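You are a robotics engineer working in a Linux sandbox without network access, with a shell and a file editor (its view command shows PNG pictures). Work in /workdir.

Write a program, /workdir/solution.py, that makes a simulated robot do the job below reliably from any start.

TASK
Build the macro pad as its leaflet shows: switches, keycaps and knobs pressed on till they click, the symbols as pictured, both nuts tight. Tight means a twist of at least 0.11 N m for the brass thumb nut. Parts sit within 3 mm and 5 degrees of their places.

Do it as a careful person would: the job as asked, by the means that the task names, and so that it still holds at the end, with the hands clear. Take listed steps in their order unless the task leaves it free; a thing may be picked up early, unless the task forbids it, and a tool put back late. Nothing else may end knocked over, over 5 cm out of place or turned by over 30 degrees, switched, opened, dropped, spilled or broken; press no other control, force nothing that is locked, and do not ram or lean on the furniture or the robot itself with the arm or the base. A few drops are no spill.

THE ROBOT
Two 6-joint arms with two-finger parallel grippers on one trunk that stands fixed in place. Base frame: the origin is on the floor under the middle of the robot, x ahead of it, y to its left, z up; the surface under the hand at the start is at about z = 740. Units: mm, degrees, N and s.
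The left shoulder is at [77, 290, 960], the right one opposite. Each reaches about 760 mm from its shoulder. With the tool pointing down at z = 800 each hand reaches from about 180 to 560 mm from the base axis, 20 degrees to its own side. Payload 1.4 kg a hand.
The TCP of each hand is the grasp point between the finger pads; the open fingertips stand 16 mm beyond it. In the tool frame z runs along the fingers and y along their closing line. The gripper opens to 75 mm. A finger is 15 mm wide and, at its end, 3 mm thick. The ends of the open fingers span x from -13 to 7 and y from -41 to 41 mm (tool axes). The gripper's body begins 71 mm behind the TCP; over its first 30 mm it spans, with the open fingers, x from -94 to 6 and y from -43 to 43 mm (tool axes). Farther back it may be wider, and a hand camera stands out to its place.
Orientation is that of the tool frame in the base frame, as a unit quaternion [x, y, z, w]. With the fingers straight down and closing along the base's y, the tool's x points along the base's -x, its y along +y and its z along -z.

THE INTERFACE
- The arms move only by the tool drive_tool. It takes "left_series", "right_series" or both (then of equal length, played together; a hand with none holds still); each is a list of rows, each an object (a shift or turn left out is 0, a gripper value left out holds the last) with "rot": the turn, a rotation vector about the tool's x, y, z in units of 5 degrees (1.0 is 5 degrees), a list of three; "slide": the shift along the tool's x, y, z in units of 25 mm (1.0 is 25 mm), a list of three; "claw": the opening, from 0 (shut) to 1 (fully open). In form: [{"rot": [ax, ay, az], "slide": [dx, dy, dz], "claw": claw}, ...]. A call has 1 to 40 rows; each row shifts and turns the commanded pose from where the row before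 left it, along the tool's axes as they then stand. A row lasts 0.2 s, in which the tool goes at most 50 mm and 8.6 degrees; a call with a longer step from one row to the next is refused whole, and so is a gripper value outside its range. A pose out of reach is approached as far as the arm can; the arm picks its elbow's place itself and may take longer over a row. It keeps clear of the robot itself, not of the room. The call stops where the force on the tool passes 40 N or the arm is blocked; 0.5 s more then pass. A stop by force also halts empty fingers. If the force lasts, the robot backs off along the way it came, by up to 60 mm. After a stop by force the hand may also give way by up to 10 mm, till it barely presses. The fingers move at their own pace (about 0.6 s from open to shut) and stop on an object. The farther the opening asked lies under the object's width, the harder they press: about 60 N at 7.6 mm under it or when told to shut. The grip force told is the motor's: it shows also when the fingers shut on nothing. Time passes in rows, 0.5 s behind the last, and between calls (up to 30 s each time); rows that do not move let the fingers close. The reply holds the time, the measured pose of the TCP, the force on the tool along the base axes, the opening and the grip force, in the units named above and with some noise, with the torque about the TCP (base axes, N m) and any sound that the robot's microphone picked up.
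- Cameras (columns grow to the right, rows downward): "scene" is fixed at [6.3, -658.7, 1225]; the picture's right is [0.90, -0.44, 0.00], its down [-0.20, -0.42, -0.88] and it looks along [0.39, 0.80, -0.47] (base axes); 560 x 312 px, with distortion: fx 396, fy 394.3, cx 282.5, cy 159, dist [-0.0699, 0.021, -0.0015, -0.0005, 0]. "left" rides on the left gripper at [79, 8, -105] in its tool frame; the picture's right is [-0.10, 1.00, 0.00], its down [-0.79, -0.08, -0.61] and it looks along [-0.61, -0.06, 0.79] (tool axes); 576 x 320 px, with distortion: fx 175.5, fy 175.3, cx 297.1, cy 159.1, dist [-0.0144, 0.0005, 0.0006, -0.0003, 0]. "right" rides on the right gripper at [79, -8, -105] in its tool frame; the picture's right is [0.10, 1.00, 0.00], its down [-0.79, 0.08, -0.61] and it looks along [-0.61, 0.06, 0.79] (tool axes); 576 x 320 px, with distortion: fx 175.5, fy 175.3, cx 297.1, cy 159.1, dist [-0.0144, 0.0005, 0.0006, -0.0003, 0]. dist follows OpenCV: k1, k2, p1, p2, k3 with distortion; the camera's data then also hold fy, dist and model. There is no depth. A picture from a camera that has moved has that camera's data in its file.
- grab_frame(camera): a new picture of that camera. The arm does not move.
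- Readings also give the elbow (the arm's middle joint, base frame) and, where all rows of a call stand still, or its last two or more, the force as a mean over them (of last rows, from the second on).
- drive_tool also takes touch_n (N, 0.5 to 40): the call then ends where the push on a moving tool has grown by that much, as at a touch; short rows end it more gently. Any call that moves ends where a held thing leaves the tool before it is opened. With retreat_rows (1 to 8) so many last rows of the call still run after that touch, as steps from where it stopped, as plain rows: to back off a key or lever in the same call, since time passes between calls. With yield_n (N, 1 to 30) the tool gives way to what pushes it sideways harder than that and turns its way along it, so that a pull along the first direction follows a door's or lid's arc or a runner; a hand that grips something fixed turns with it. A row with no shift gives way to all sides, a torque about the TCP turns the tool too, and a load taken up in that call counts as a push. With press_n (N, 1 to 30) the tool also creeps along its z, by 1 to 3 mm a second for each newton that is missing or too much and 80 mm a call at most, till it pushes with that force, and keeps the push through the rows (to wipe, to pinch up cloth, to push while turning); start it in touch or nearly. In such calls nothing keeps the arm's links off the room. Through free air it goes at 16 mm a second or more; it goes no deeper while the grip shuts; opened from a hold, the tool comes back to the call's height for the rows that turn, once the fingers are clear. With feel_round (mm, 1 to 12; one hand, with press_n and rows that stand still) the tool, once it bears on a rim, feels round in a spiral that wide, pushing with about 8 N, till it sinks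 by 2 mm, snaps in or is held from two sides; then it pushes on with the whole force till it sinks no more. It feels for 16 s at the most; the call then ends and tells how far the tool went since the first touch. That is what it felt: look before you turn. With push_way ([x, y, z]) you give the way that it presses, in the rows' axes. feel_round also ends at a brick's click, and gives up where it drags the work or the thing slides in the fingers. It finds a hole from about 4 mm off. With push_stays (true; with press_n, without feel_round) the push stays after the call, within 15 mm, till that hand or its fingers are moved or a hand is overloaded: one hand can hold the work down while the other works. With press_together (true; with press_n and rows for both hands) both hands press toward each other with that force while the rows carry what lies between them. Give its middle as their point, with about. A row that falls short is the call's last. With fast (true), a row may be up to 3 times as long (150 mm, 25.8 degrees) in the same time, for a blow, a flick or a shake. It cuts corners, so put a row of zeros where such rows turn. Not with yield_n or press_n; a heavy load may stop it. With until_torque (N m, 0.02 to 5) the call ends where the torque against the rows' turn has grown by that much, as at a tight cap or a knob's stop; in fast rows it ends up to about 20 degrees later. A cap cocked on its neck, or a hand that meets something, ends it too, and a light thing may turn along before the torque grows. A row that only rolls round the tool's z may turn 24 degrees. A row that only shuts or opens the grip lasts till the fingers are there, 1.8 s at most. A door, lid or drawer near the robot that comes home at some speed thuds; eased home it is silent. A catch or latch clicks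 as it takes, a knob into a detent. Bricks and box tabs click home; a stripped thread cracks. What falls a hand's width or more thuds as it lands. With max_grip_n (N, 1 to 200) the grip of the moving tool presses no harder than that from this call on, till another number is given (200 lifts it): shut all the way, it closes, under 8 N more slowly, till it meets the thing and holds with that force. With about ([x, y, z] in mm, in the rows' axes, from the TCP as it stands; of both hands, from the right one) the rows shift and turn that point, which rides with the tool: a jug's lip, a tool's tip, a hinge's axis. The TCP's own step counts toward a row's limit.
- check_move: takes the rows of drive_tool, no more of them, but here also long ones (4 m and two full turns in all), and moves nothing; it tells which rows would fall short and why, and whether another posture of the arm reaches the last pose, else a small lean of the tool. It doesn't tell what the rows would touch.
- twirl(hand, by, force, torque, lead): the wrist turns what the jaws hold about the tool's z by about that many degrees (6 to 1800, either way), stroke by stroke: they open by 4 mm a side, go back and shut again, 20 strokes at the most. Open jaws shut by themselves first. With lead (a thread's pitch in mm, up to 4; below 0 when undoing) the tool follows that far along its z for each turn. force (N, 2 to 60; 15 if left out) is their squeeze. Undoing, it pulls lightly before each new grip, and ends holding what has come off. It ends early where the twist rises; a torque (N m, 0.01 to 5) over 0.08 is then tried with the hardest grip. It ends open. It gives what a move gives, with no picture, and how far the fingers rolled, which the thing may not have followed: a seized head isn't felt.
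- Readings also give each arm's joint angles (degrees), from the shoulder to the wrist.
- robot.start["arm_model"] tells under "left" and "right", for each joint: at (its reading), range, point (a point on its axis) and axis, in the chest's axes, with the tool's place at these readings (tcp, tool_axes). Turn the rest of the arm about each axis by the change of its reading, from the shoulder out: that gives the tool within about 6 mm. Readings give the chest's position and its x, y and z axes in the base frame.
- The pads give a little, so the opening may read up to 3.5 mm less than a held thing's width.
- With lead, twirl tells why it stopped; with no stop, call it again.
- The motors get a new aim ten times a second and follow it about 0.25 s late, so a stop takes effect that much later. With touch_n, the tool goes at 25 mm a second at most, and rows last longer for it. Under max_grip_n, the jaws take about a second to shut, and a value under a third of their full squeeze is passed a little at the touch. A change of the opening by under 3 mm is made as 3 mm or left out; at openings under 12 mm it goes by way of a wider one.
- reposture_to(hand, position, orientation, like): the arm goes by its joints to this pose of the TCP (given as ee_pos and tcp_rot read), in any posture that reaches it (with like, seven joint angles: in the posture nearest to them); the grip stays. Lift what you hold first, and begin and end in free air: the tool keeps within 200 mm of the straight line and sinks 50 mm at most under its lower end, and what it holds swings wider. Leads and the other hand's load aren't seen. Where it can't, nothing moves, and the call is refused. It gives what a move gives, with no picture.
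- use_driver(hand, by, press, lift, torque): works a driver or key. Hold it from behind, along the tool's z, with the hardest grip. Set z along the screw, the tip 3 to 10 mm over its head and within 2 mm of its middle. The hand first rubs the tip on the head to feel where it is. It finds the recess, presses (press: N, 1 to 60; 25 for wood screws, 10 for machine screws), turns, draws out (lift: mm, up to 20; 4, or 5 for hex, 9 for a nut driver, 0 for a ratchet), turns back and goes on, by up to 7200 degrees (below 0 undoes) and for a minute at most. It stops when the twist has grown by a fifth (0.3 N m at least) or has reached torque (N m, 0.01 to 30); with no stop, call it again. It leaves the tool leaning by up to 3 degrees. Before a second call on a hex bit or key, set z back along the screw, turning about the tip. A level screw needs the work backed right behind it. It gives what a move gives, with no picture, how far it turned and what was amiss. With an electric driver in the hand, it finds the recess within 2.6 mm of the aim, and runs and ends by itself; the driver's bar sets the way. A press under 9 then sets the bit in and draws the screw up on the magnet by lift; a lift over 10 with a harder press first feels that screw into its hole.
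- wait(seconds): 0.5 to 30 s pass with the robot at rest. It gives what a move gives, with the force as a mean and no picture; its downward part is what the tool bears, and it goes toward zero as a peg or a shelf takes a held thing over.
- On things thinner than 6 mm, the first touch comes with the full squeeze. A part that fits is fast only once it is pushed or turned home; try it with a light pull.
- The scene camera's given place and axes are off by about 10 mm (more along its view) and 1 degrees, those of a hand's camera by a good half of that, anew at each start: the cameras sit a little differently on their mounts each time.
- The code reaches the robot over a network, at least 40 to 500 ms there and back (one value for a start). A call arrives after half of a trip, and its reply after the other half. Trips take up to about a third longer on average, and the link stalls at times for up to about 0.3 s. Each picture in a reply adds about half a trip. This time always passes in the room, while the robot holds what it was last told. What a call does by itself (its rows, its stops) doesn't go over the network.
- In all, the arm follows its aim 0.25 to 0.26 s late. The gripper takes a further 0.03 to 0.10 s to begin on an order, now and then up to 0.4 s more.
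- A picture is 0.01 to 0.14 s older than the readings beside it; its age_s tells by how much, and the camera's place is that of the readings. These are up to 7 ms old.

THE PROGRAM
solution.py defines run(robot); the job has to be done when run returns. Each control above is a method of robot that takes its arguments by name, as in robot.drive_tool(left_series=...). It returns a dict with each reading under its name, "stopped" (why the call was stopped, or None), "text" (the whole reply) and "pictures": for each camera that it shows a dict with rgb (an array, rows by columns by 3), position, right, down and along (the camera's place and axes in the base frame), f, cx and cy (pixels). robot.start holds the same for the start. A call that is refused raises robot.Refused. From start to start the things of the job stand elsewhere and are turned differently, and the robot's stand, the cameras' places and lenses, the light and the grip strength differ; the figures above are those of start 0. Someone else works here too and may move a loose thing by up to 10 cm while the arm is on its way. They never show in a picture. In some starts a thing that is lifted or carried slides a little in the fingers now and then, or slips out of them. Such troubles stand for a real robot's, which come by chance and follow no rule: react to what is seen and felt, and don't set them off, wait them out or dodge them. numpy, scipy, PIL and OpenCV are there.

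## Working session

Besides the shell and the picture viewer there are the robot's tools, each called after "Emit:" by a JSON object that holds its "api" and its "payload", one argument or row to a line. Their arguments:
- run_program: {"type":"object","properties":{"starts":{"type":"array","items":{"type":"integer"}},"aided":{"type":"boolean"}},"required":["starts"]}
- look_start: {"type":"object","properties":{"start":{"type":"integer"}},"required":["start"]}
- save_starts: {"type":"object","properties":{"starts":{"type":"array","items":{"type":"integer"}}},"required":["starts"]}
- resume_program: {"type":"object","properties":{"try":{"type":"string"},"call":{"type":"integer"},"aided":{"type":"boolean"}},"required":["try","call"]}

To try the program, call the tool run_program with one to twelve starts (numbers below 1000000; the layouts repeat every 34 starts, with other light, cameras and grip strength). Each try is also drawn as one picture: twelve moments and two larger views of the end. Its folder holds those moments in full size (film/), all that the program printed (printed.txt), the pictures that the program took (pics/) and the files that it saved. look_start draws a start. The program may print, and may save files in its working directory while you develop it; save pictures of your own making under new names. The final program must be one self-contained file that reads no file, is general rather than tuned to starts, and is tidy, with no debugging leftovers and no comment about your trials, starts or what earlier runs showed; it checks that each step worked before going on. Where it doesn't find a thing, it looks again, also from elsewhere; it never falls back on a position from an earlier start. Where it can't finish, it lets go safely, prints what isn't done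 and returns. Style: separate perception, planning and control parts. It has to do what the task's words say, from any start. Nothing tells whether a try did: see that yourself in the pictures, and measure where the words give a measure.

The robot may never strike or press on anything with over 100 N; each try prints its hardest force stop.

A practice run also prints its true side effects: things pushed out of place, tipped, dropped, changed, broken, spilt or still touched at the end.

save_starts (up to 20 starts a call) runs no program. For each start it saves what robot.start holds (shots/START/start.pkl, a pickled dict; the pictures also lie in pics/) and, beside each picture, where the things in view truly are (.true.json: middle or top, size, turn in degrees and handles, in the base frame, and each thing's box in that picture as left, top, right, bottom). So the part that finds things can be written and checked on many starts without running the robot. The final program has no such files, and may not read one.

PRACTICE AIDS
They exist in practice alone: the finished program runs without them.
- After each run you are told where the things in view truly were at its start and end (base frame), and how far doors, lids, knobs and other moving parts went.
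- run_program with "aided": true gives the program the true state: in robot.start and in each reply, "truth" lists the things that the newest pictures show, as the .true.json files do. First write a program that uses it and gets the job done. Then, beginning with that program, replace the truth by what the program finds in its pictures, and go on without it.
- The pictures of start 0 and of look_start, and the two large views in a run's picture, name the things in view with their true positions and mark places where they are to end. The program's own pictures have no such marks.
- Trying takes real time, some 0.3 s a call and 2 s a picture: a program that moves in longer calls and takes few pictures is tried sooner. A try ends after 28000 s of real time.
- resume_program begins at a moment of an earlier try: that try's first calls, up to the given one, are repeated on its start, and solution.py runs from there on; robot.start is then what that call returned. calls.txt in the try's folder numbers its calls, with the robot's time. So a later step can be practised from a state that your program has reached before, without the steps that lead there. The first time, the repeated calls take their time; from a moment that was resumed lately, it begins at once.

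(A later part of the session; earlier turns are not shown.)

```bash
cd /workdir; cat src/l_large.py src/m_job.py
```

```text
# =============================================================================
# Control: the case, the frame and the nuts
# =============================================================================
class Dragging(CaseWork):
    """Draws one end of the case over the mat by its stud."""
    GRIP_N, MOST_PULL, OPENING, PAD = 30.0, 14.0, 24.0, (1.5, 0.0, 11.0)

    def pull(self, way):
        """Draws the hand this way, harder and harder till what it holds follows. Returns how far it went."""
        arm, start, force, gone = self.arm, self.arm.tool, 2.0, np.zeros(3)
        while (left := way - gone) @ unit(way) > 3 and force < self.MOST_PULL:
            q = arm.model.joints(shifted(start, gone + unit(left) * min(np.linalg.norm(left), 6)))
            load = arm.load(force * (unit(left) + 0.3 * UP), apply(arm.tool, self.PAD))
            arm.play([q + arm.SAG + load] * 2)
            gone = (apply(arm.tool, self.PAD) - apply(start, self.PAD)) * (1, 1, 0)
            force += 1.2 * (np.linalg.norm(way - gone) > np.linalg.norm(left) - 2.5)
            log("pull", force, gone, arm.force, arm.error(start))
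        arm.fingers(0, 2)
        return (apply(arm.tool, self.PAD) - apply(start, self.PAD)) * (1, 1, 0)

    def drag(self, y, target, yaw, lean):
        arm, case = self.arm, self.cell.case

        def goal(height):
            return tool_poses(tool_down(yaw, lean), apply(case.pose, (0, y, STUD_HEIGHT - 4 + height)), self.PAD)

        arm.travel(arm.within_reach(goal(HOVER)), self.OPENING)
        self.align(lambda: goal(15), 2.0, 3.0, rounds=1)
        arm.slide(goal(1), 4)
        self.align(lambda: goal(0), 1.5, 1.2, rounds=2)
        arm.fingers(0, 2, max_grip_n=self.GRIP_N)
        stud, pivot = apply(case.pose, [(0, y, 0), (0, -y, 0)])
        stud += self.pull((target - stud) * (1, 1, 0))
        along = unit(stud - pivot) * np.sign(y)
        case.pose = pose(np.c_[np.cross(along, UP), along, UP], stud - y * along)
        self.cell.doubt_case(5)
        self.let_go(self.OPENING, 2 * HOVER)
        case.lost = True
        self.cell.look(arm)


class Framing(Pecking):
    """Takes the wooden frame by its long sides and lowers it over the studs."""
    GRIP_N, PAD = 30.0, FrameGrip.PAD

    def __init__(self, cell, grip):
        super().__init__(cell, grip.arm)
        self.grip = grip

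    def see(self, picture, doubt=1.0, cocked=0.0):
        """Refines the held frame's pose in the hand. One that was gripped `cocked` may have come square."""
        arm, in_world = self.arm, picture.pose
        H = carry(arm.hold[:3, 3] - self.PAD) @ np.kron(np.eye(2), arm.hold[:3, :3])
        covariance = H @ spread((0.5, doubt, doubt), (2 * doubt, 0.7 + 0.6 * cocked, 0.5)) @ H.T
        frame = Body(frame_edges(), arm.hold, covariance, frame_boxes())
        picture.pose = arm.model.mount
        share = EdgeFit(picture, spread(0.01, 0.001), [frame]).run(8 * doubt).share_found()
        picture.pose = in_world
        log("   frame", share, frame.seen, difference(np.eye(4), self.grip.tool() @ frame.pose))
        if share > 0.45:
            arm.hold = frame.pose
        elif doubt < 4:
            self.see(picture, 2 * doubt, cocked)
        else:
            raise Trouble("the frame is not to be seen in the fingers")

    def take(self):
        arm, frame, grip = self.arm, self.cell.frame, self.grip

        def goal(height):
            return frame.pose @ grip.tool(height)

        def check(_):
            if frame.lost:
                raise Missing("the frame is not where it was")

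        arm.travel(arm.within_reach(goal(30)), grip.opening)
        self.align(lambda: goal(25), 2.0, 4.0, rounds=1, see=check)
        arm.slide(goal(1), 5)
        self.align(lambda: goal(0), 1.2, 1.0, rounds=2, see=check)
        arm.fingers(0, 2, max_grip_n=self.GRIP_N)
        log("closed", arm.opening, grip.width, arm.error(goal(0)), frame.pose)
        if abs(arm.opening - grip.width + 1) > 3:
            arm.fingers(grip.opening, 2)
            frame.lost = True
            raise Trouble("the frame does not lie well in the fingers")
        arm.held, arm.hold = frame, inverse(grip.tool())
        arm.rise(30)
        self.see(self.look(), 2.0, tilt_of(grip.place))

    def goal(self, height, aside=(0, 0)):
        """The tool's pose with the frame level and this high over the studs' tops."""
        case, hold, point = self.cell.case.pose, self.arm.hold, self.grip.point
        R = case[:3, :3] @ hold[:3, :3].T
        return pose(R, apply(case, point + (*aside, STUD_HEIGHT + height)) - R @ apply(hold, point))

    def ends(self):
        """Where the two holes are from the studs' tops."""
        studs = np.array([(0, y, 0) for y in STUDS_Y])
        return apply(inverse(self.cell.case.pose) @ self.arm.tool @ self.arm.hold, studs) - studs - STUD_HEIGHT * UP

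    def lower(self):
        arm = self.arm
        arm.travel(arm.within_reach(self.goal(14)))
        self.see(self.look())
        self.align(lambda: self.goal(8), 1.2, 2.0, self.PAD, 2, self.see)
        for aside in self.SEARCH:
            picture, _ = self.peck(lambda: self.goal(0, aside), self.PAD, 5.5)
            self.see(picture)
            log("peck", np.array(aside), self.ends().ravel(), arm.force[2], picture)
            if self.ends()[:, 2].max() < -2:
                arm.play([arm.aim + arm.load(-share * UP, arm.tool[:3, 3]) for share in (1, 2, 3, 3)])
                self.see(self.look())
                log("deeper", self.ends().ravel(), arm.force[2])
                if self.ends()[:, 2].max() < -3.5:
                    return
        raise Trouble("the frame does not go over the studs")

    def put_on(self):
        """Puts the held frame on the case and sees that it lies flat on it."""
        cell, frame = self.cell, self.cell.frame
        self.lower()
        self.let_go(WIDEST, 35)
        cell.framed = True
        cell.doubt_case(1)
        cell.update_case()
        picture = self.look()
        seen = Body(frame_edges(False), cell.case.pose, spread((1.5, 1.5, 4), (2, 2, 0.5)), frame_boxes())
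        EdgeFit(picture, spread(0.1, 0.03), [cell.board, seen]).run(8)
        gaps = apply(seen.pose, [(0, y, 0) for y in STUDS_Y])[:, 2] - CASE_HEIGHT
        log("framed", gaps, seen.pose, picture)
        if gaps.max() > 2.5:
            cell.framed, frame.pose, frame.lost = False, seen.pose, True
            cell.update_case()
            raise Trouble("the frame does not lie flat on the case")


class Tightening(CaseWork):
    """Screws a nut down stroke by stroke, and tightens it."""
    PITCH, OPENING = 0.7, 26.0
    LIGHT_N, FIRM_N, TWIST = 15.0, 38.0, 0.2

    def __init__(self, cell, arm, seat, height, lean, yaws):
        super().__init__(cell, arm)
        self.seat, self.height, self.lean, self.yaws = seat, height, lean, yaws

    def tool(self, yaw):
        return nut_tool(self.seat.at(self.height)[:3, 3], yaw, self.lean)

    def swing(self, yaws, opening=None, **options):
        return self.arm.follow(self.arm.model.joints(np.array([self.tool(yaw) for yaw in yaws])), opening, **options)

    def see(self, picture):
        T = self.seat.at(self.height)
        gain, T = fit_part([Patch(picture, T[:3, 3])], NUT, T, np.c_[0.4 * np.eye(3), np.zeros((3, 3))],
                           np.array([0.5, 0.5, 4.0]))
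        log("   nut", gain, T[:3, 3] - self.seat.at(0)[:3, 3], self.height)
        if gain > 60:
            self.height = np.clip(T[2, 3] - self.seat.at(0)[2, 3], self.seat.home, self.seat.mouth)

    def stroke(self, due):
        """Turns the nut once: firmly if it is seen to be down or is due to be, else lightly. Tells if it was tight."""
        arm = self.arm
        self.cell.doubt_case(1.5)
        self.align(lambda: self.tool(self.yaws[0]), 1.5, 1.2, rounds=1, see=self.see)
        down = self.height < self.seat.home + (2.5 if due else 1.2)
        arm.fingers(0, 1, max_grip_n=self.FIRM_N if down else self.LIGHT_N)
        if abs(arm.opening - NUT.width) > 3:
            raise Trouble("the nut does not lie well in the fingers")
        stopped = self.swing(self.yaws[1:], until_torque=self.TWIST)
        log("stroke", down, stopped and stopped[:50], arm.torque, arm.force)
        arm.fingers(self.OPENING, 2)
        return down and "torque" in (stopped or "")

    def swing_back(self):
        misses = [np.linalg.norm(self.arm.error(self.tool(yaw))[3:]) for yaw in self.yaws]
        self.swing(self.yaws[np.argmin(misses)::-1])

    def tighten(self):
        """Turns till the nut is seen on the frame and its twist has stopped two strokes in a row."""
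        arm, seat = self.arm, self.seat
        arm.travel(arm.within_reach(raised(self.tool(self.yaws[0]), HOVER)), self.OPENING)
        self.align(lambda: raised(self.tool(self.yaws[0]), HOVER), 2.0, 4.0, rounds=1)
        arm.slide(self.tool(self.yaws[0]), 4)
        needed, stops = (self.height - seat.home) / (self.PITCH * np.ptp(self.yaws) / 360), 0
        for count in range(int(1.5 * needed) + 8):
            stops = stops + 1 if self.stroke(stops or count >= needed) else 0
            if stops == 2:
                arm.rise(2 * HOVER)
                return
            self.swing_back()
        raise Trouble("the nut does not get tight")


# =============================================================================
# The job
# =============================================================================
class Job:
    """Goes through the leaflet's steps. A step is a method that tells whether it is done or has only come nearer."""
    EASY_X, FARTHEST_X, MOST_DRAG = 445.0, 655.0, 38.0
    FAILED_FITS = (np.linalg.LinAlgError, cv2.error, ValueError, IndexError)

    def __init__(self, robot):
        self.robot, self.cell = robot, Cell(robot)
        self.random, self.failures = np.random.default_rng(0), 0
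        self.scout = Scout(self.cell, self.whim)
        self.regrasps = 0

    def whim(self, shape=None):
        return self.random.uniform(0, min(2.0 * self.failures, 6), shape)

    def steps(self):
        case = self.cell.case
        steps = [("finding the board", self.get_bearings), ("finding the parts", self.take_stock),
                 ("drawing the case nearer", self.draw_case_nearer)]
        steps += [(f"switch {i + 1}", partial(self.fill, Seat(case, SWITCH, y))) for i, y in enumerate(SOCKETS_Y)]
        steps += [("the frame", self.put_frame_on)]
        steps += [(f"nut {i + 1}", partial(self.fill, Seat(case, NUT, y))) for i, y in enumerate(STUDS_Y)]
        steps += [(f"the {KEYCAPS[i].name}", partial(self.fill, Seat(case, KEYCAPS[i], SOCKETS_Y[i])))
                  for i in (2, 1, 0, 4, 3)]
        return steps + [(f"knob {i + 1}", partial(self.fill, Seat(case, KNOB, y))) for i, y in enumerate(SHAFTS_Y)]

    def get_bearings(self):
        pictures = self.robot.start["pictures"]
        if self.failures:
            pictures = {name: self.robot.grab_frame(camera=name)["pictures"][name] for name in pictures}
        self.scout.get_bearings(pictures)
        return True

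    def take_stock(self):
        self.scout.search()
        log("stock", self.cell.parts)
        return True

    def refresh(self, kind=None):
        """Looks again at whatever is in doubt, and for a loose part of this kind if none is known."""
        cell, scout = self.cell, self.scout
        for body in [cell.frame] * (not cell.framed) + [cell.case]:
            if body.lost:
                scout.find_again(body)
        for part in cell.loose():
            if part.lost:
                cell.forget(part)
                scout.search(part.pose[:3, 3])
        if kind and not cell.loose(kind):
            cell.parts = [part for part in cell.parts if part.seat]
            scout.search()
            if not cell.loose(kind):
                self.failures += 3
                raise Trouble(f"no {kind.name} is to be found")

    def planner(self, part, seat=None):
        middles = {"nut": STUDS_Y[int(part.pose[1, 3] < 0)], "knob": SHAFTS_Y[0]}
        seat = seat or Seat(self.cell.case, part.kind, middles.get(part.kind.family, WINDOW_Y))
        return Planner(self.cell.arms, self.cell.solids(part), part, seat, self.whim)

    def move(self, part, grip, tool):
        log("plan move", part, grip, tool)
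        handling = Handling(self.cell, grip.arm)
        handling.take(part, grip)
        handling.put_down(part, tool, grip.opening)
        part.lost |= not grip.square

    def move_one_of(self, parts):
        """Takes the handiest of these parts to a free spot."""
        ways = [(*self.planner(part).staged(), part) for part in parts]
        cost, grip, tool, part = min(ways, key=lambda way: way[0], default=(np.inf, None, None, None))
        if not np.isfinite(cost):
            raise Trouble("a part cannot be gripped where it lies")
        self.move(part, grip, tool)

    def draw_case_nearer(self):
        """A case at the limit of the arms' reach is drawn toward them, by its studs in turn. Parts that lie in
        its way, or far beyond it, are fetched first."""
        cell = self.cell
        far = apply(inverse(cell.arms[0].model.base), (CASE_X, 0, 0))[0] - self.EASY_X
        if far < 12:
            return True
        self.refresh()
        x = CASE_X - min(far, self.MOST_DRAG)
        studs = apply(cell.case.pose, [(0, y, 0) for y in STUDS_Y])
        i = studs[:, 0].argmax()
        if studs[i, 0] < x + 8:
            return True
        in_the_way = [part for part in cell.loose() if inside(part.pose[:3, 3], PLATE + (0, 16), (x - 16, 0))]
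        beyond = [part for part in cell.loose() if self.failures < 3 and abs(part.pose[1, 3]) < PLATE[1]
                  and part.pose[0, 3] - CASE_X + far > self.FARTHEST_X - self.EASY_X]
        if in_the_way or beyond:
            self.move_one_of(in_the_way + beyond)
            return False
        target = np.r_[x, studs[i, 1:]]
        places = [pose(p=place + (STUD_HEIGHT - 4) * UP) for place in (studs[i], target)]
        solids = [part.solid() for part in cell.parts] + [cell.leaflet.solid]
        cost, arm, yaw, lean = best_grasp(cell.arms, solids, places, YAWS, [Dragging.OPENING], Dragging.PAD,
                                          self.whim)
        log("plan drag", i, target, cost, arm.hand, yaw, lean)
        if np.isfinite(cost):
            Dragging(cell, arm).drag(STUDS_Y[i], target, yaw, lean)
        return not np.isfinite(cost)

    def fill(self, seat):
        """Brings a part into the seat, or makes fast the one that is in it."""
        cell = self.cell
        self.refresh()
        found = [part for part in cell.loose(seat.kind) if seat.bears(part) and (seat.kind is NUT or self.failures < 3)]
        for part in found[:1]:
            part.seat = seat
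            cell.update_case()
        parts = [part for part in cell.parts if part.seat is seat]
        if parts:
            self.make_fast(parts[0])
        else:
            self.bring(seat)
        return any(part.fast for part in cell.parts if part.seat is seat)

    def bring(self, seat):
        """Fits a part into the seat, or moves one to where it is easier to take."""
        cell = self.cell
        self.refresh(seat.kind)
        planners = [self.planner(part, seat) for part in cell.loose(seat.kind)]
        (cost, grip, yaw), part = min(((plan.direct(), plan.part) for plan in planners), key=lambda way: way[0][0])
        if cost > REGRASP_COST:
            staged, other = min(((plan.staged(), plan.part) for plan in planners), key=lambda way: way[0][0])
            if staged[0] + 4 * self.regrasps < cost:
                self.regrasps += other.upright
                self.move(other, *staged[1:])
                return
        if not np.isfinite(cost):
            self.move_one_of([part for part in cell.loose() if any(
                0 < np.linalg.norm(part.pose[:3, 3] - plan.part.pose[:3, 3]) < 45 for plan in planners)])
            return
        log("plan fit", part, grip, cost, yaw)
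        Handling(cell, grip.arm).take(part, grip)
        Fitting(cell, grip.arm, seat, yaw, grip.lean).fit()

    def make_fast(self, part):
        seat, height = part.seat, self.scout.height_in(part.seat)
        log("seen", height)
        if height is None:
            part.seat, part.lost = None, True
            self.cell.update_case()
            raise Missing(f"the {part.kind.name} is not in its seat")
        if part.kind is NUT:
            self.tighten(seat, height)
            part.fast = True
        elif part.presses and height < seat.home + 0.7:
            part.fast = True
        elif part.presses > 2:
            part.seat, part.lost = None, True
            self.cell.update_case()
            raise Trouble(f"the {part.kind.name} does not go home")
        else:
            part.presses += 1
            part.fast = self.press_home(seat, height)

    def press_home(self, seat, height):
        cell = self.cell
        top = pose(p=seat.at(height + seat.kind.height / 2)[:3, 3])
        solids = [cell.leaflet.solid] + [part.solid() for part in cell.parts if part.seat is not seat]
        cost, arm, yaw, lean = best_grasp(cell.arms, solids, [top], YAWS, [0], fingertip(0), self.whim)
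        log("plan press", cost, arm.hand, yaw, lean)
        if not np.isfinite(cost):
            raise Trouble(f"no hand can press the {seat.kind.name}")
        return Pressing(cell, arm).press(seat, height, yaw, lean)

    def tighten(self, seat, height):
        cell = self.cell
        arm, lean, yaws = best_stroke(cell.arms, [cell.leaflet.solid], seat.at(seat.home)[:3, 3])
        if arm is None:
            raise Trouble("no hand can turn the nut")
        log("plan stroke", arm.hand, lean, yaws[0], yaws[-1])
        Tightening(cell, arm, seat, height, lean, yaws).tighten()

    def put_frame_on(self):
        """A frame that can only be taken by one bar is first laid back on its rails."""
        cell = self.cell
        self.refresh()
        grip = best_frame_grip(cell, self.whim)
        log("plan frame", grip.cost, grip.arm.hand, grip.place, grip.hand)
        if not np.isfinite(grip.cost):
            self.move_one_of([part for part in cell.loose()
                              if inside(apply(inverse(cell.frame.pose), part.pose[:3, 3]), (PLATE[0] + 25, 70))])
            return False
        framing = Framing(cell, grip)
        framing.take()
        if grip.whole:
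            framing.put_on()
        else:
            framing.put_frame_back()
        return grip.whole

    def free_hands(self):
        """After a mishap: sets down what a hand holds, and lifts the hands off the work."""
        cell = self.cell
        for arm in cell.arms:
            if arm.parked:
                continue
            if arm.held is None and arm.grip > 5:
                arm.fingers(arm.opening + 6, 2)
            arm.rise(np.clip(2 * arm.SAFE_Z - arm.tool[2, 3], 0, HOVER))
            if arm.held is cell.frame:
                Handling(cell, arm).put_frame_back()
            elif arm.held:
                tool = free_spot(arm, cell.solids(arm.held))
                part, part.pose = arm.held, tool @ arm.hold
                Handling(cell, arm).put_down(part, tool, arm.opening + 4)
                part.lost = True

    def persist(self, step):
        """Repeats a step till it is done, with a limit on the failures. Tells whether it was done."""
        self.failures = self.regrasps = 0
        for arm in self.cell.arms:
            arm.mishaps = []
        mishap = False
        for _ in range(48):
            try:
                if mishap:
                    self.free_hands()
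                    mishap = False
                if step():
                    return True
            except (Trouble, self.robot.Refused, *self.FAILED_FITS) as trouble:
                print(f"trying again: {trouble}")
                log("TROUBLE", trouble)
                for arm in self.cell.arms:
                    if not isinstance(trouble, Missing):
                        arm.mishaps.append(arm.tool)
                self.failures, mishap = self.failures + 1, True
                if self.failures > 15:
                    break
        return False

    def run(self):
        steps = self.steps()
        while steps and self.persist(steps[0][1]):
            log("DONE", steps[0][0])
            steps.pop(0)
        self.persist(self.withdraw)
        print("not done: " + ", ".join(name for name, _ in steps) if steps else "the macro pad is built")

    def withdraw(self):
        self.free_hands()
        for arm in self.cell.arms:
            arm.park()
        return True


def run(robot):
    cv2.setNumThreads(1)
    Job(robot).run()
```

```bash
cd /workdir; cat src/d_parts.py; cat src/i_cell.py
```

```text
# =============================================================================
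# Perception: the small parts, by drawing them and comparing with the pictures
# =============================================================================
def mat_colour(picture):
    """The mat's colour in this picture, by which all other colours are measured; the usual one if it shows none."""
    if picture.light is None:
        spots = np.array([(x, y, 0) for x in (-105, -100, -12, 98, 106) for y in range(-280, 281, 10)]
                         + [(x, y, 0) for x in range(-80, 81, 20) for y in (-280, -180, -150, 150, 180, 280)], float)
        uv = picture.project(spots)
        clear = picture.shows(uv[None])[0] & (picture.local(spots)[:, 2] > 30)
        clear &= ~behind(picture.eye, spots + 0.5 * UP, picture.scenery)
        picture.light = np.median(picture.sample(uv[None, clear])[0], 0) if clear.sum() > 10 else picture.usual_light
    return picture.light


def shades(colours, reference):
    """Colours against a reference, as redness, blueness and brightness."""
    red, green, blue = np.moveaxis(np.log((colours + 6) / (reference + 6)), -1, 0)
    return np.stack([red - green, blue - green, (red + green + blue) / 3], -1)


def oddness(pictures, kind, middle):
    """How badly the colour round this point suits a kind of part, in squared deviations."""
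    core = middle + np.array(np.meshgrid(*[(-4, -2, 0, 2, 4)] * 2, (-3, 0, 3))).reshape(3, -1).T
    seen = np.vstack([shades(p.sample(p.project(core)[None])[0], mat_colour(p)) for p in pictures])
    mean, deviation = LOOKS[kind.name]
    return (((np.median(seen, 0) - mean) / deviation) ** 2).sum()


def smoothing(count, sigma):
    weights = np.exp(-0.5 * ((np.arange(count)[:, None] - np.arange(count)) / sigma) ** 2)
    return (weights / weights.sum(1, keepdims=True)).astype(np.float32)


class Patch:
    """The piece of a picture round a part. Each face of the part may take a colour of its own, near that of
    its material, and each face of the known things round it any; slow changes, such as shadows, count little."""
    FINE, NOISE, FIRM, KEEP = 3, 0.07, 0.001, 0.15

    def __init__(self, picture, middle, radius=17.0):
        self.picture, self.middle = picture, np.array(middle, float)
        ball = picture.project(middle + radius * np.vstack([np.eye(3), -np.eye(3), unit(corners([-1] * 3, [1] * 3))]))
        self.low = np.floor(ball.min(0))
        self.size = tuple(np.clip(np.ceil(ball.max(0)) - self.low + 1, 8, 80).astype(int)[::-1])
        height, width = self.size
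        self.uv = self.low + np.stack(np.meshgrid(np.arange(width), np.arange(height)), -1)
        self.valid = picture.shows(self.uv).astype(np.float32)
        self.pixel = (np.arange(height * self.FINE)[:, None] // self.FINE * width
                      + np.arange(width * self.FINE) // self.FINE).ravel()
        self.blur, self.wide = ([smoothing(n, sigma) for n in self.size] for sigma in (picture.blur, 2.0))
        self.norm = (1 - self.KEEP) / (self.wide[0] @ self.valid @ self.wide[1].T + 1e-6)
        self.light = mat_colour(picture).astype(np.float32)
        self.seen = self._detail(self._cut(np.zeros((1, 2)))[0])
        self.backdrop, self.screen = self._scenery()
        self.plain = self._paint(KINDS[0], self.backdrop)[0]

    def _cut(self, shifts):
        """The patch at each of these shifts: shifts by colours by rows by columns."""
        uv = (self.uv + shifts[:, None, None]).reshape(-1, self.size[1], 2)
        return np.moveaxis((self.picture.sample(uv) / self.light).reshape(len(shifts), *self.size, 3), -1, 1)

    def _detail(self, layers):
        layers = layers * self.valid
        layers = layers - self.wide[0] @ layers @ self.wide[1].T * self.norm * self.valid
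        return layers.reshape(*layers.shape[:-2], -1)

    def _fine(self, points):
        """Where these points fall on the fine grid, in sixteenths."""
        uv = (self.picture.project(points) - self.low + 0.5) * self.FINE - 0.5
        return np.rint(np.clip(uv, -999, 999) * 16).astype(np.int32)

    def _scenery(self):
        """Labels for the faces of the known things, and where those stand in front of the part."""
        labels, screen = np.zeros((2, *np.multiply(self.size, self.FINE)), np.uint8)
        label = Kind.LABELS
        for T, half in self.picture.scenery:
            middle, eye = apply(inverse(T), [self.middle, self.picture.eye])
            near = np.array([np.maximum(middle - 60, -half), np.minimum(middle + 60, half)])
            apart = np.abs(middle) > half
            in_front = apart.any() and (np.sign(middle) * eye < half)[apart].all()
            for axis in np.flatnonzero((np.abs(eye) > half) & (near[0] <= near[1]).all()):
                face, label = near.copy(), label - 1
                face[:, axis] = np.sign(eye[axis]) * half[axis]
                outline = cv2.convexHull(self._fine(apply(T, corners(*face))))
                cv2.fillConvexPoly(labels, outline, label, shift=4)
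                if in_front:
                    cv2.fillConvexPoly(screen, outline, 255, shift=4)
        return labels, screen

    def _labels(self, kind, T, alone=False):
        eye = (self.picture.eye - T[:3, 3]) @ T[:3, :3]
        faces = np.flatnonzero(((eye - kind.middles) * kind.normals).sum(1) > 0)
        uv = self._fine(apply(T, kind.points))
        labels = np.zeros_like(self.backdrop) if alone else self.backdrop.copy()
        for i in faces[np.argsort(-np.abs(kind.middles[faces, 2] - eye[2]))]:
            cv2.fillConvexPoly(labels, uv[kind.spans[i]], kind.labels[i], shift=4)
        return labels if alone else cv2.copyTo(self.backdrop, self.screen, labels)

    def _layers(self, kind, labels):
        """The labels in view, the detail that each adds to the picture and how firm its colour is."""
        labels = labels.ravel()
        used = np.flatnonzero(np.bincount(labels))
        index = np.zeros(used[-1] + 1, int)
        index[used] = np.arange(len(used))
        cover = np.bincount(index[labels] * self.valid.size + self.pixel, minlength=len(used) * self.valid.size)
        cover = cover.astype(np.float32).reshape(-1, *self.size) / self.FINE ** 2
        firm = kind.firmness[used] * (self.FIRM * ((cover * self.valid).sum((1, 2)) + 2))[:, None, None]
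        return used, self._detail(self.blur[0] @ cover @ self.blur[1].T), firm

    @staticmethod
    def _normal(weighted, layers, firm):
        normal = np.einsum("ij,kl->ikjl", weighted @ layers.T, np.eye(3))
        each = np.arange(len(layers))
        normal[each, :, each, :] += firm
        return normal.reshape(3 * len(layers), -1)

    def scanner(self, places):
        """A function that tells, for a part at each of these places, how much of the detail it explains."""
        stack = self._detail(self._cut(self.picture.project(places) - self.picture.project(self.middle)))
        energy = (stack ** 2).sum((1, 2)).mean()
        plain = (stack @ self._detail(self.valid)) ** 2 / ((self._detail(self.valid) ** 2).sum() + 1e-6)

        def scan(kind, R):
            T = pose(R, self.middle + (kind.depth(R) - 8) * UP)
            used, layers, firm = self._layers(kind, self._labels(kind, T, alone=True))
            pull = np.einsum("ikl,il->ik", firm, kind.colours[used])
            match = (stack.reshape(-1, layers.shape[1]) @ layers.T).reshape(len(places), 3, -1)
            match = (match.transpose(0, 2, 1) + pull).reshape(len(places), -1)
            explained = (match.T * np.linalg.solve(self._normal(layers, layers, firm), match.T)).sum(0)
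            return (explained - (pull * kind.colours[used]).sum() - plain.sum(1)) / np.sqrt(energy + 1e-6)

        return scan

    def _paint(self, kind, labels):
        """Finds the best colours for these labels, and what is then left unexplained."""
        used, layers, firm = self._layers(kind, labels)
        usual, weight, lit = kind.colours[used], np.ones(self.valid.size, np.float32), 1.0
        pull = np.einsum("ikl,il->ik", firm, usual)
        for _ in range(2):
            weighted = layers * weight
            match = weighted @ self.seen.T + lit * pull
            colours = np.linalg.solve(self._normal(weighted, layers, firm), match.ravel()).reshape(-1, 3)
            lit = np.clip((pull * colours).sum() / (pull * usual).sum(), self.picture.shade, 1)
            rest = self.seen - colours.T.astype(np.float32) @ layers
            weight = 1 / (1 + (rest ** 2).sum(0) / self.NOISE ** 2)
        odd = colours - lit * usual
        palette = kind.colours.astype(np.float32)
        palette[used] = colours
        cost = np.einsum("ik,ikl,il", odd, firm, odd) / self.NOISE ** 2 - np.log(weight).sum()
        return cost, (palette, layers, rest, weight)

    def explain(self, kind, T):
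        """What a part in this pose gains over no part at all."""
        cost, state = self._paint(kind, self._labels(kind, T))
        return self.plain - cost, state

    def draw(self, kind, T, palette):
        image = cv2.resize(palette.take(self._labels(kind, T), 0), self.size[::-1], interpolation=cv2.INTER_AREA)
        return self.blur[0] @ np.moveaxis(image, -1, 0) @ self.blur[1].T

    def slope(self, kind, pairs, state):
        """Normal equations for steps from the first toward the second pose of each pair."""
        palette, layers, rest, weight = state
        J = self._detail(np.array([self.draw(kind, b, palette) - self.draw(kind, a, palette) for a, b in pairs])) / 2
        weighted = layers * weight
        J = J - J @ weighted.T @ np.linalg.inv(weighted @ layers.T + 3 * np.eye(len(layers), dtype=np.float32)) @ layers
        pull = (J * weight).reshape(len(J), -1) / self.NOISE ** 2
        return pull @ J.reshape(len(J), -1).T, pull @ rest.ravel()


def fit_part(patches, kind, T, moves, limits, rounds=5):
    """Refines a part's pose by the nudges `moves`, each about as often as its limit says at the most.
    Returns what the part explains of the patches, and the pose."""
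    def judge(x):
        found = [patch.explain(kind, nudged(T, x @ moves)) for patch in patches]
        return sum(gain for gain, _ in found) - ((x / limits) ** 2).sum(), x, [state for _, state in found]

    gain, x, states = judge(np.zeros(len(moves)))
    for _ in range(rounds):
        pairs = [(nudged(T, x @ moves - move), nudged(T, x @ moves + move)) for move in moves]
        normal, pull = np.diag(0.2 + 1.0 / limits ** 2), -x / limits ** 2
        for patch, state in zip(patches, states):
            more = patch.slope(kind, pairs, state)
            normal, pull = normal + more[0], pull + more[1]
        step = np.linalg.solve(normal, pull)
        trials = (judge(x + stride * step) for stride in (2.5, 1))
        better = next((trial for trial in trials if trial[0] > gain), None)
        if better is None:
            break
        gain, x, states = better
    return gain, nudged(T, x @ moves)


def freedoms(kind, T, tipping=True, slack=(4.0, 4.0, 1.0), slack_deg=8.0):
    """The nudges (0.4 mm or 2.5 degrees) that a part standing or lying about may take, and their limits."""
    axes = list(T[:3, :2].T) * bool(tipping) + [T[:3, 2]] * bool(kind.period)
    moves = [np.r_[0.4 * axis, 0, 0, 0] for axis in np.eye(3)] + [np.r_[0, 0, 0, np.radians(2.5) * a] for a in axes]
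    return np.array(moves), np.r_[np.divide(slack, 0.4), [slack_deg / 2.5] * len(axes)]


def resting(kind, R, xy, floor=ground):
    return pose(R, np.r_[xy[:2], floor(xy) + kind.depth(R)])


def scan_kinds(pictures, kinds, xy, reach, floor):
    """For every kind and attitude the best place round xy: (score, kind, pose), the best first."""
    steps = np.arange(-reach, reach + 0.1, 1.5)
    places = np.array([(xy[0] + x, xy[1] + y, 8) for x in steps for y in steps if np.hypot(x, y) < reach + 1])
    places[:, 2] += floor(places)
    middle = np.r_[xy[:2], floor(xy) + 8]
    scanners = [Patch(picture, middle).scanner(places) for picture in pictures]
    found = []
    for kind in kinds:
        for R in kind.attitudes():
            scores = sum(scan(kind, R) for scan in scanners)
            found.append((scores.max(), kind, resting(kind, R, places[scores.argmax()], floor)))
    return sorted(found, key=lambda entry: -entry[0])


def same_way(kind, A, B):
    """Whether two poses of a part differ too little to be told apart by a rough search."""
    turned = wrap(yaw_of(inverse(A) @ B), kind.period) if kind.period and tilt_of(A) < 1 else 0
    return A[:3, 2] @ B[:3, 2] > 0.85 and abs(turned) < 40


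def likely_kinds(pictures, kinds, middle):
    """The kinds whose colour is seen at or near this point."""
    near = middle + np.array([(0, 0, 0), (4, 0, 0), (-4, 0, 0), (0, 4, 0), (0, -4, 0)])
    odd = np.array([min(oddness(pictures, kind, point) for point in near) for kind in kinds])
    return [kind for kind, value in zip(kinds, odd) if value < odd.min() + 22]


def recognise(pictures, kinds, xy, reach=9.0, floor=ground):
    """What lies round xy, and how: (merit for each picture, kind, pose), the best first."""
    kinds = likely_kinds(pictures, kinds, np.r_[xy[:2], floor(xy) + 8])
    rough = []
    for rank, (_, kind, T) in enumerate(scan_kinds(pictures, kinds, xy, reach, floor)):
        rivals = [U for other, U in rough if other is kind]
        first = not any((tilt_of(U) < 1) == (tilt_of(T) < 1) for U in rivals)
        if not any(same_way(kind, T, U) for U in rivals) and (len(rough) < 4 or first and rank < 60):
            rough.append((kind, T))
    patches = [Patch(picture, rough[0][1][:3, 3], 19) for picture in pictures]

    def judge(kind, T, rounds):
        tipped = 1 < tilt_of(T) < 179
        gain, T = fit_part(patches, kind, T, *freedoms(kind, T, tipped, (4.0, 4.0, 3.0 if tipped else 1.0)), rounds)
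        gain = min(gain / len(patches), 3 * np.median([patch.explain(kind, T)[0] for patch in patches]))
        return gain - 6 * min(oddness(pictures, kind, T[:3, 3]), 40) - 8 * (tilt_of(T) > 1), kind, T

    found = sorted((judge(kind, T, 2) for kind, T in rough), key=lambda entry: -entry[0])
    found = [judge(kind, T, 4) if merit > 0.7 * found[0][0] else (merit, kind, T) for merit, kind, T in found]
    return sorted(found, key=lambda entry: -entry[0])


def slid(picture, kind, T, slack=1.0):
    """What a part explains of one picture, and its pose, when it may only slide on the level."""
    moves = np.c_[0.4 * np.eye(3)[:2], np.zeros((2, 3))]
    return fit_part([Patch(picture, T[:3, 3])], kind, T, moves, np.full(2, slack / 0.4), 4)


def seen_height(pictures, seat):
    """The height of a part's underside as the pictures show it, or None if it is not upright in its seat."""
    kind = seat.kind
    patches = [Patch(picture, seat.at((seat.home + seat.mouth) / 2)[:3, 3], 21) for picture in pictures]

    def explained(T):
        return np.mean([patch.explain(kind, T)[0] for patch in patches])

    T = max((seat.at(height) for height in np.arange(seat.home, seat.mouth + 0.5)), key=explained)
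    T = fit_part(patches, kind, T, np.c_[0.4 * np.eye(3), np.zeros((3, 3))], np.array([0.7, 0.7, 5.0]))[1]
    level = T[2, 3] - kind.height / 2
    _, _, rival = recognise(pictures, [kind], T[:3, 3], 4.5, lambda xy: np.full(xy.shape[:-1], level))[0]
    astray = tilt_of(rival) > 15 or np.linalg.norm((rival[:3, 3] - T[:3, 3])[:2]) > 3
    log("   height", explained(T), explained(rival), T[:3, 3] - seat.at(0)[:3, 3], rival, pictures)
    if explained(T) > 50 and not (astray and explained(rival) > 1.3 * explained(T) + 30):
        return T[2, 3] - seat.at(0)[2, 3]
    return None


def lookalikes(kind, T):
    """A pose and those easily taken for it: a keycap's at each quarter turn, a round part's end for end."""
    if kind.family == "keycap" and tilt_of(T) < 10:
        return [T @ pose(rot_z(90 * quarter)) for quarter in range(4)]
    if not kind.period:
        return [T, shifted(T @ pose(rot_x(180)), T[:3, 2] * (4, 4, 0) * (kind is NUT))]
    return [T]


def picture_votes(picture, kind, T):
    """How well each of the lookalikes suits the picture; one picture's say is limited."""
    gains = np.array([slid(picture, kind, U)[0] for U in lookalikes(kind, slid(picture, kind, T)[1])])
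    return np.maximum(gains - gains.max(), -40)


# =============================================================================
# Control: both arms and what is known of the room
# =============================================================================
def planar(shift, turn_deg):
    return spread((shift, shift, 0.01), (0.002, 0.002, turn_deg))


class Cell:
    """Takes pictures and keeps the poses of the hands, the case and the frame up to date."""

    def __init__(self, robot):
        self.robot = robot
        self.leaflet = Leaflet()
        self.arms = [Arm(robot, hand, self.leaflet) for hand in HANDS]
        self.parts, self.lights = [], {}
        self.framed = False
        self.board = Body(board_edges())
        self.case = Body(case_edges(), pose(p=(CASE_X, 0, CASE_HEIGHT)), planar(1, 0.4),
                         [box(np.eye(4), (*-PLATE, -CASE_HEIGHT), (*PLATE, 0))])
        self.frame = Body(frame_edges(), FRAME_HOME, planar(1, 0.4), frame_boxes())

    def use(self, arm):
        """Makes room for one arm to work."""
        self.arms[1 - self.arms.index(arm)].park()
        arm.parked = False

    def loose(self, kind=None):
        return [part for part in self.parts if not part.seat and kind in (None, part.kind)]

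    def count(self, kind):
        return sum(part.kind is kind for part in self.parts)

    def forget(self, part):
        self.parts = [other for other in self.parts if other is not part]

    def fixtures(self, but=None):
        """The board, then all else but the leaflet and the small parts, as boxes."""
        frame = [slab(self.frame.pose, PLATE, -RAIL_HEIGHT, FRAME_HEIGHT)] * (but is not self.frame)
        return board_boxes() + posts(self.case.pose) + self.case.solids()[:1] + frame

    def solids(self, but=None):
        """All that a hand could run into, the board first."""
        return ([(T, half, 0) for T, half in self.fixtures(but)] + [self.leaflet.solid]
                + [part.solid() for part in self.parts if part is not but])

    def floor(self, points):
        """The height on which a part would lie at these points."""
        height = ground(points)
        level = np.concatenate([np.asarray(points, float)[..., :2], height[..., None]], -1)
        for body, top in ((self.case, 0), (self.frame, FRAME_HEIGHT)):
            over = inside(apply(inverse(body.pose), level), PLATE)
            height = np.where(over, np.maximum(height, body.pose[2, 3] + top), height)
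        return height

    def snap(self, arm):
        reply = self.robot.grab_frame(camera=arm.hand)
        log("frame", arm, reply)
        return Picture(reply["pictures"][arm.hand])

    def mask(self, arm, picture):
        picture.pose = arm.model.mount
        for hull in hand_hulls(arm.opening):
            picture.hide(hull)

    def locate(self, arm, picture, widen=0.0, least=0.45):
        """Fits the camera's pose, and those of the case and the frame, to a picture. Tells whether they suit it."""
        predicted, covariance, H = arm.model.predict(arm.q, arm.lead)
        covariance = 2 * covariance + spread(0.5 + widen, 0.15 + widen / 4)
        bodies = [self.board, self.case] + [self.frame] * (not self.framed and arm.held is not self.frame)
        sigma = np.sqrt(np.diag(covariance) + np.diag(self.case.covariance) * (1, 1, 1, 0, 0, 0))
        reach = np.clip(2.5 * picture.K[0, 0] * (sigma[:3].max() / max(predicted[2, 3], 100) + sigma[3:].max()), 4, 36)
        before, hidden = [body.pose for body in bodies], picture.hidden.copy()
        screens = [part.solid()[:2] for part in self.parts if part is not arm.held]
        if arm.held is self.frame:
            screens.append(box(arm.tool @ arm.hold, (*-PLATE - 1.5, 0), (*PLATE + 1.5, FRAME_HEIGHT)))
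        elif arm.held:
            picture.pose = arm.model.mount
            picture.hide(apply(arm.hold, 1.1 * arm.held.kind.points))
        picture.pose = predicted
        fit = EdgeFit(picture, covariance, bodies, screens).run(reach)
        picture.hidden = hidden
        strays = [body for body in bodies[1:] if body.seen > 70 and body.found < body.least * body.seen]
        steady = [body for body in bodies if body not in strays]
        suits = sum(body.found for body in steady) > least * (sum(body.seen for body in steady) + 10)
        log("locate", picture, suits, [(body.found, body.seen) for body in bodies], difference(predicted, picture.pose))
        for body, T in zip(bodies[1:], before[1:]):
            if suits and body in steady:
                body.covariance = fit.block(body) + planar(0.05, 0.02)
                body.lost &= body.found < 40
            else:
                near = distance(picture.eye, (T, np.r_[PLATE, 0], 0)) < 200
                body.pose, body.lost = T, body.lost or suits and near
        if suits:
            arm.model.learn(H, difference(predicted, picture.pose), covariance, fit.block(picture))
        else:
            picture.pose = predicted
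        self.follow_case()
        return suits

    def look(self, arm):
        picture = self.snap(arm)
        self.mask(arm, picture)
        if not self.locate(arm, picture) and self.board.seen > 40:
            self.locate(arm, picture, 5)
        picture.scenery = scenery(self.case.pose, self.frame.pose)
        picture.usual_light = self.lights.get(arm.hand, picture.usual_light)
        self.lights[arm.hand] = mat_colour(picture)
        return picture

    def follow_case(self):
        """What is on the case goes with it."""
        if self.framed:
            self.frame.pose = self.case.pose
        for part in self.parts:
            if part.seat:
                part.pose = part.seat.at(part.seat.home)

    def update_case(self):
        """The edges that the case shows, with what has been put on it."""
        filled = [part.seat.y for part in self.parts if part.seat]
        self.case.edges = case_edges([i for i, y in enumerate(SOCKETS_Y) if y not in filled])
        if self.framed:
            self.case.edges = frame_edges(False)
            self.case.boxes = self.case.boxes[:1] + frame_boxes()
        self.follow_case()

    def doubt_case(self, shift):
        self.case.covariance = self.case.covariance + planar(shift, shift / 2)
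```

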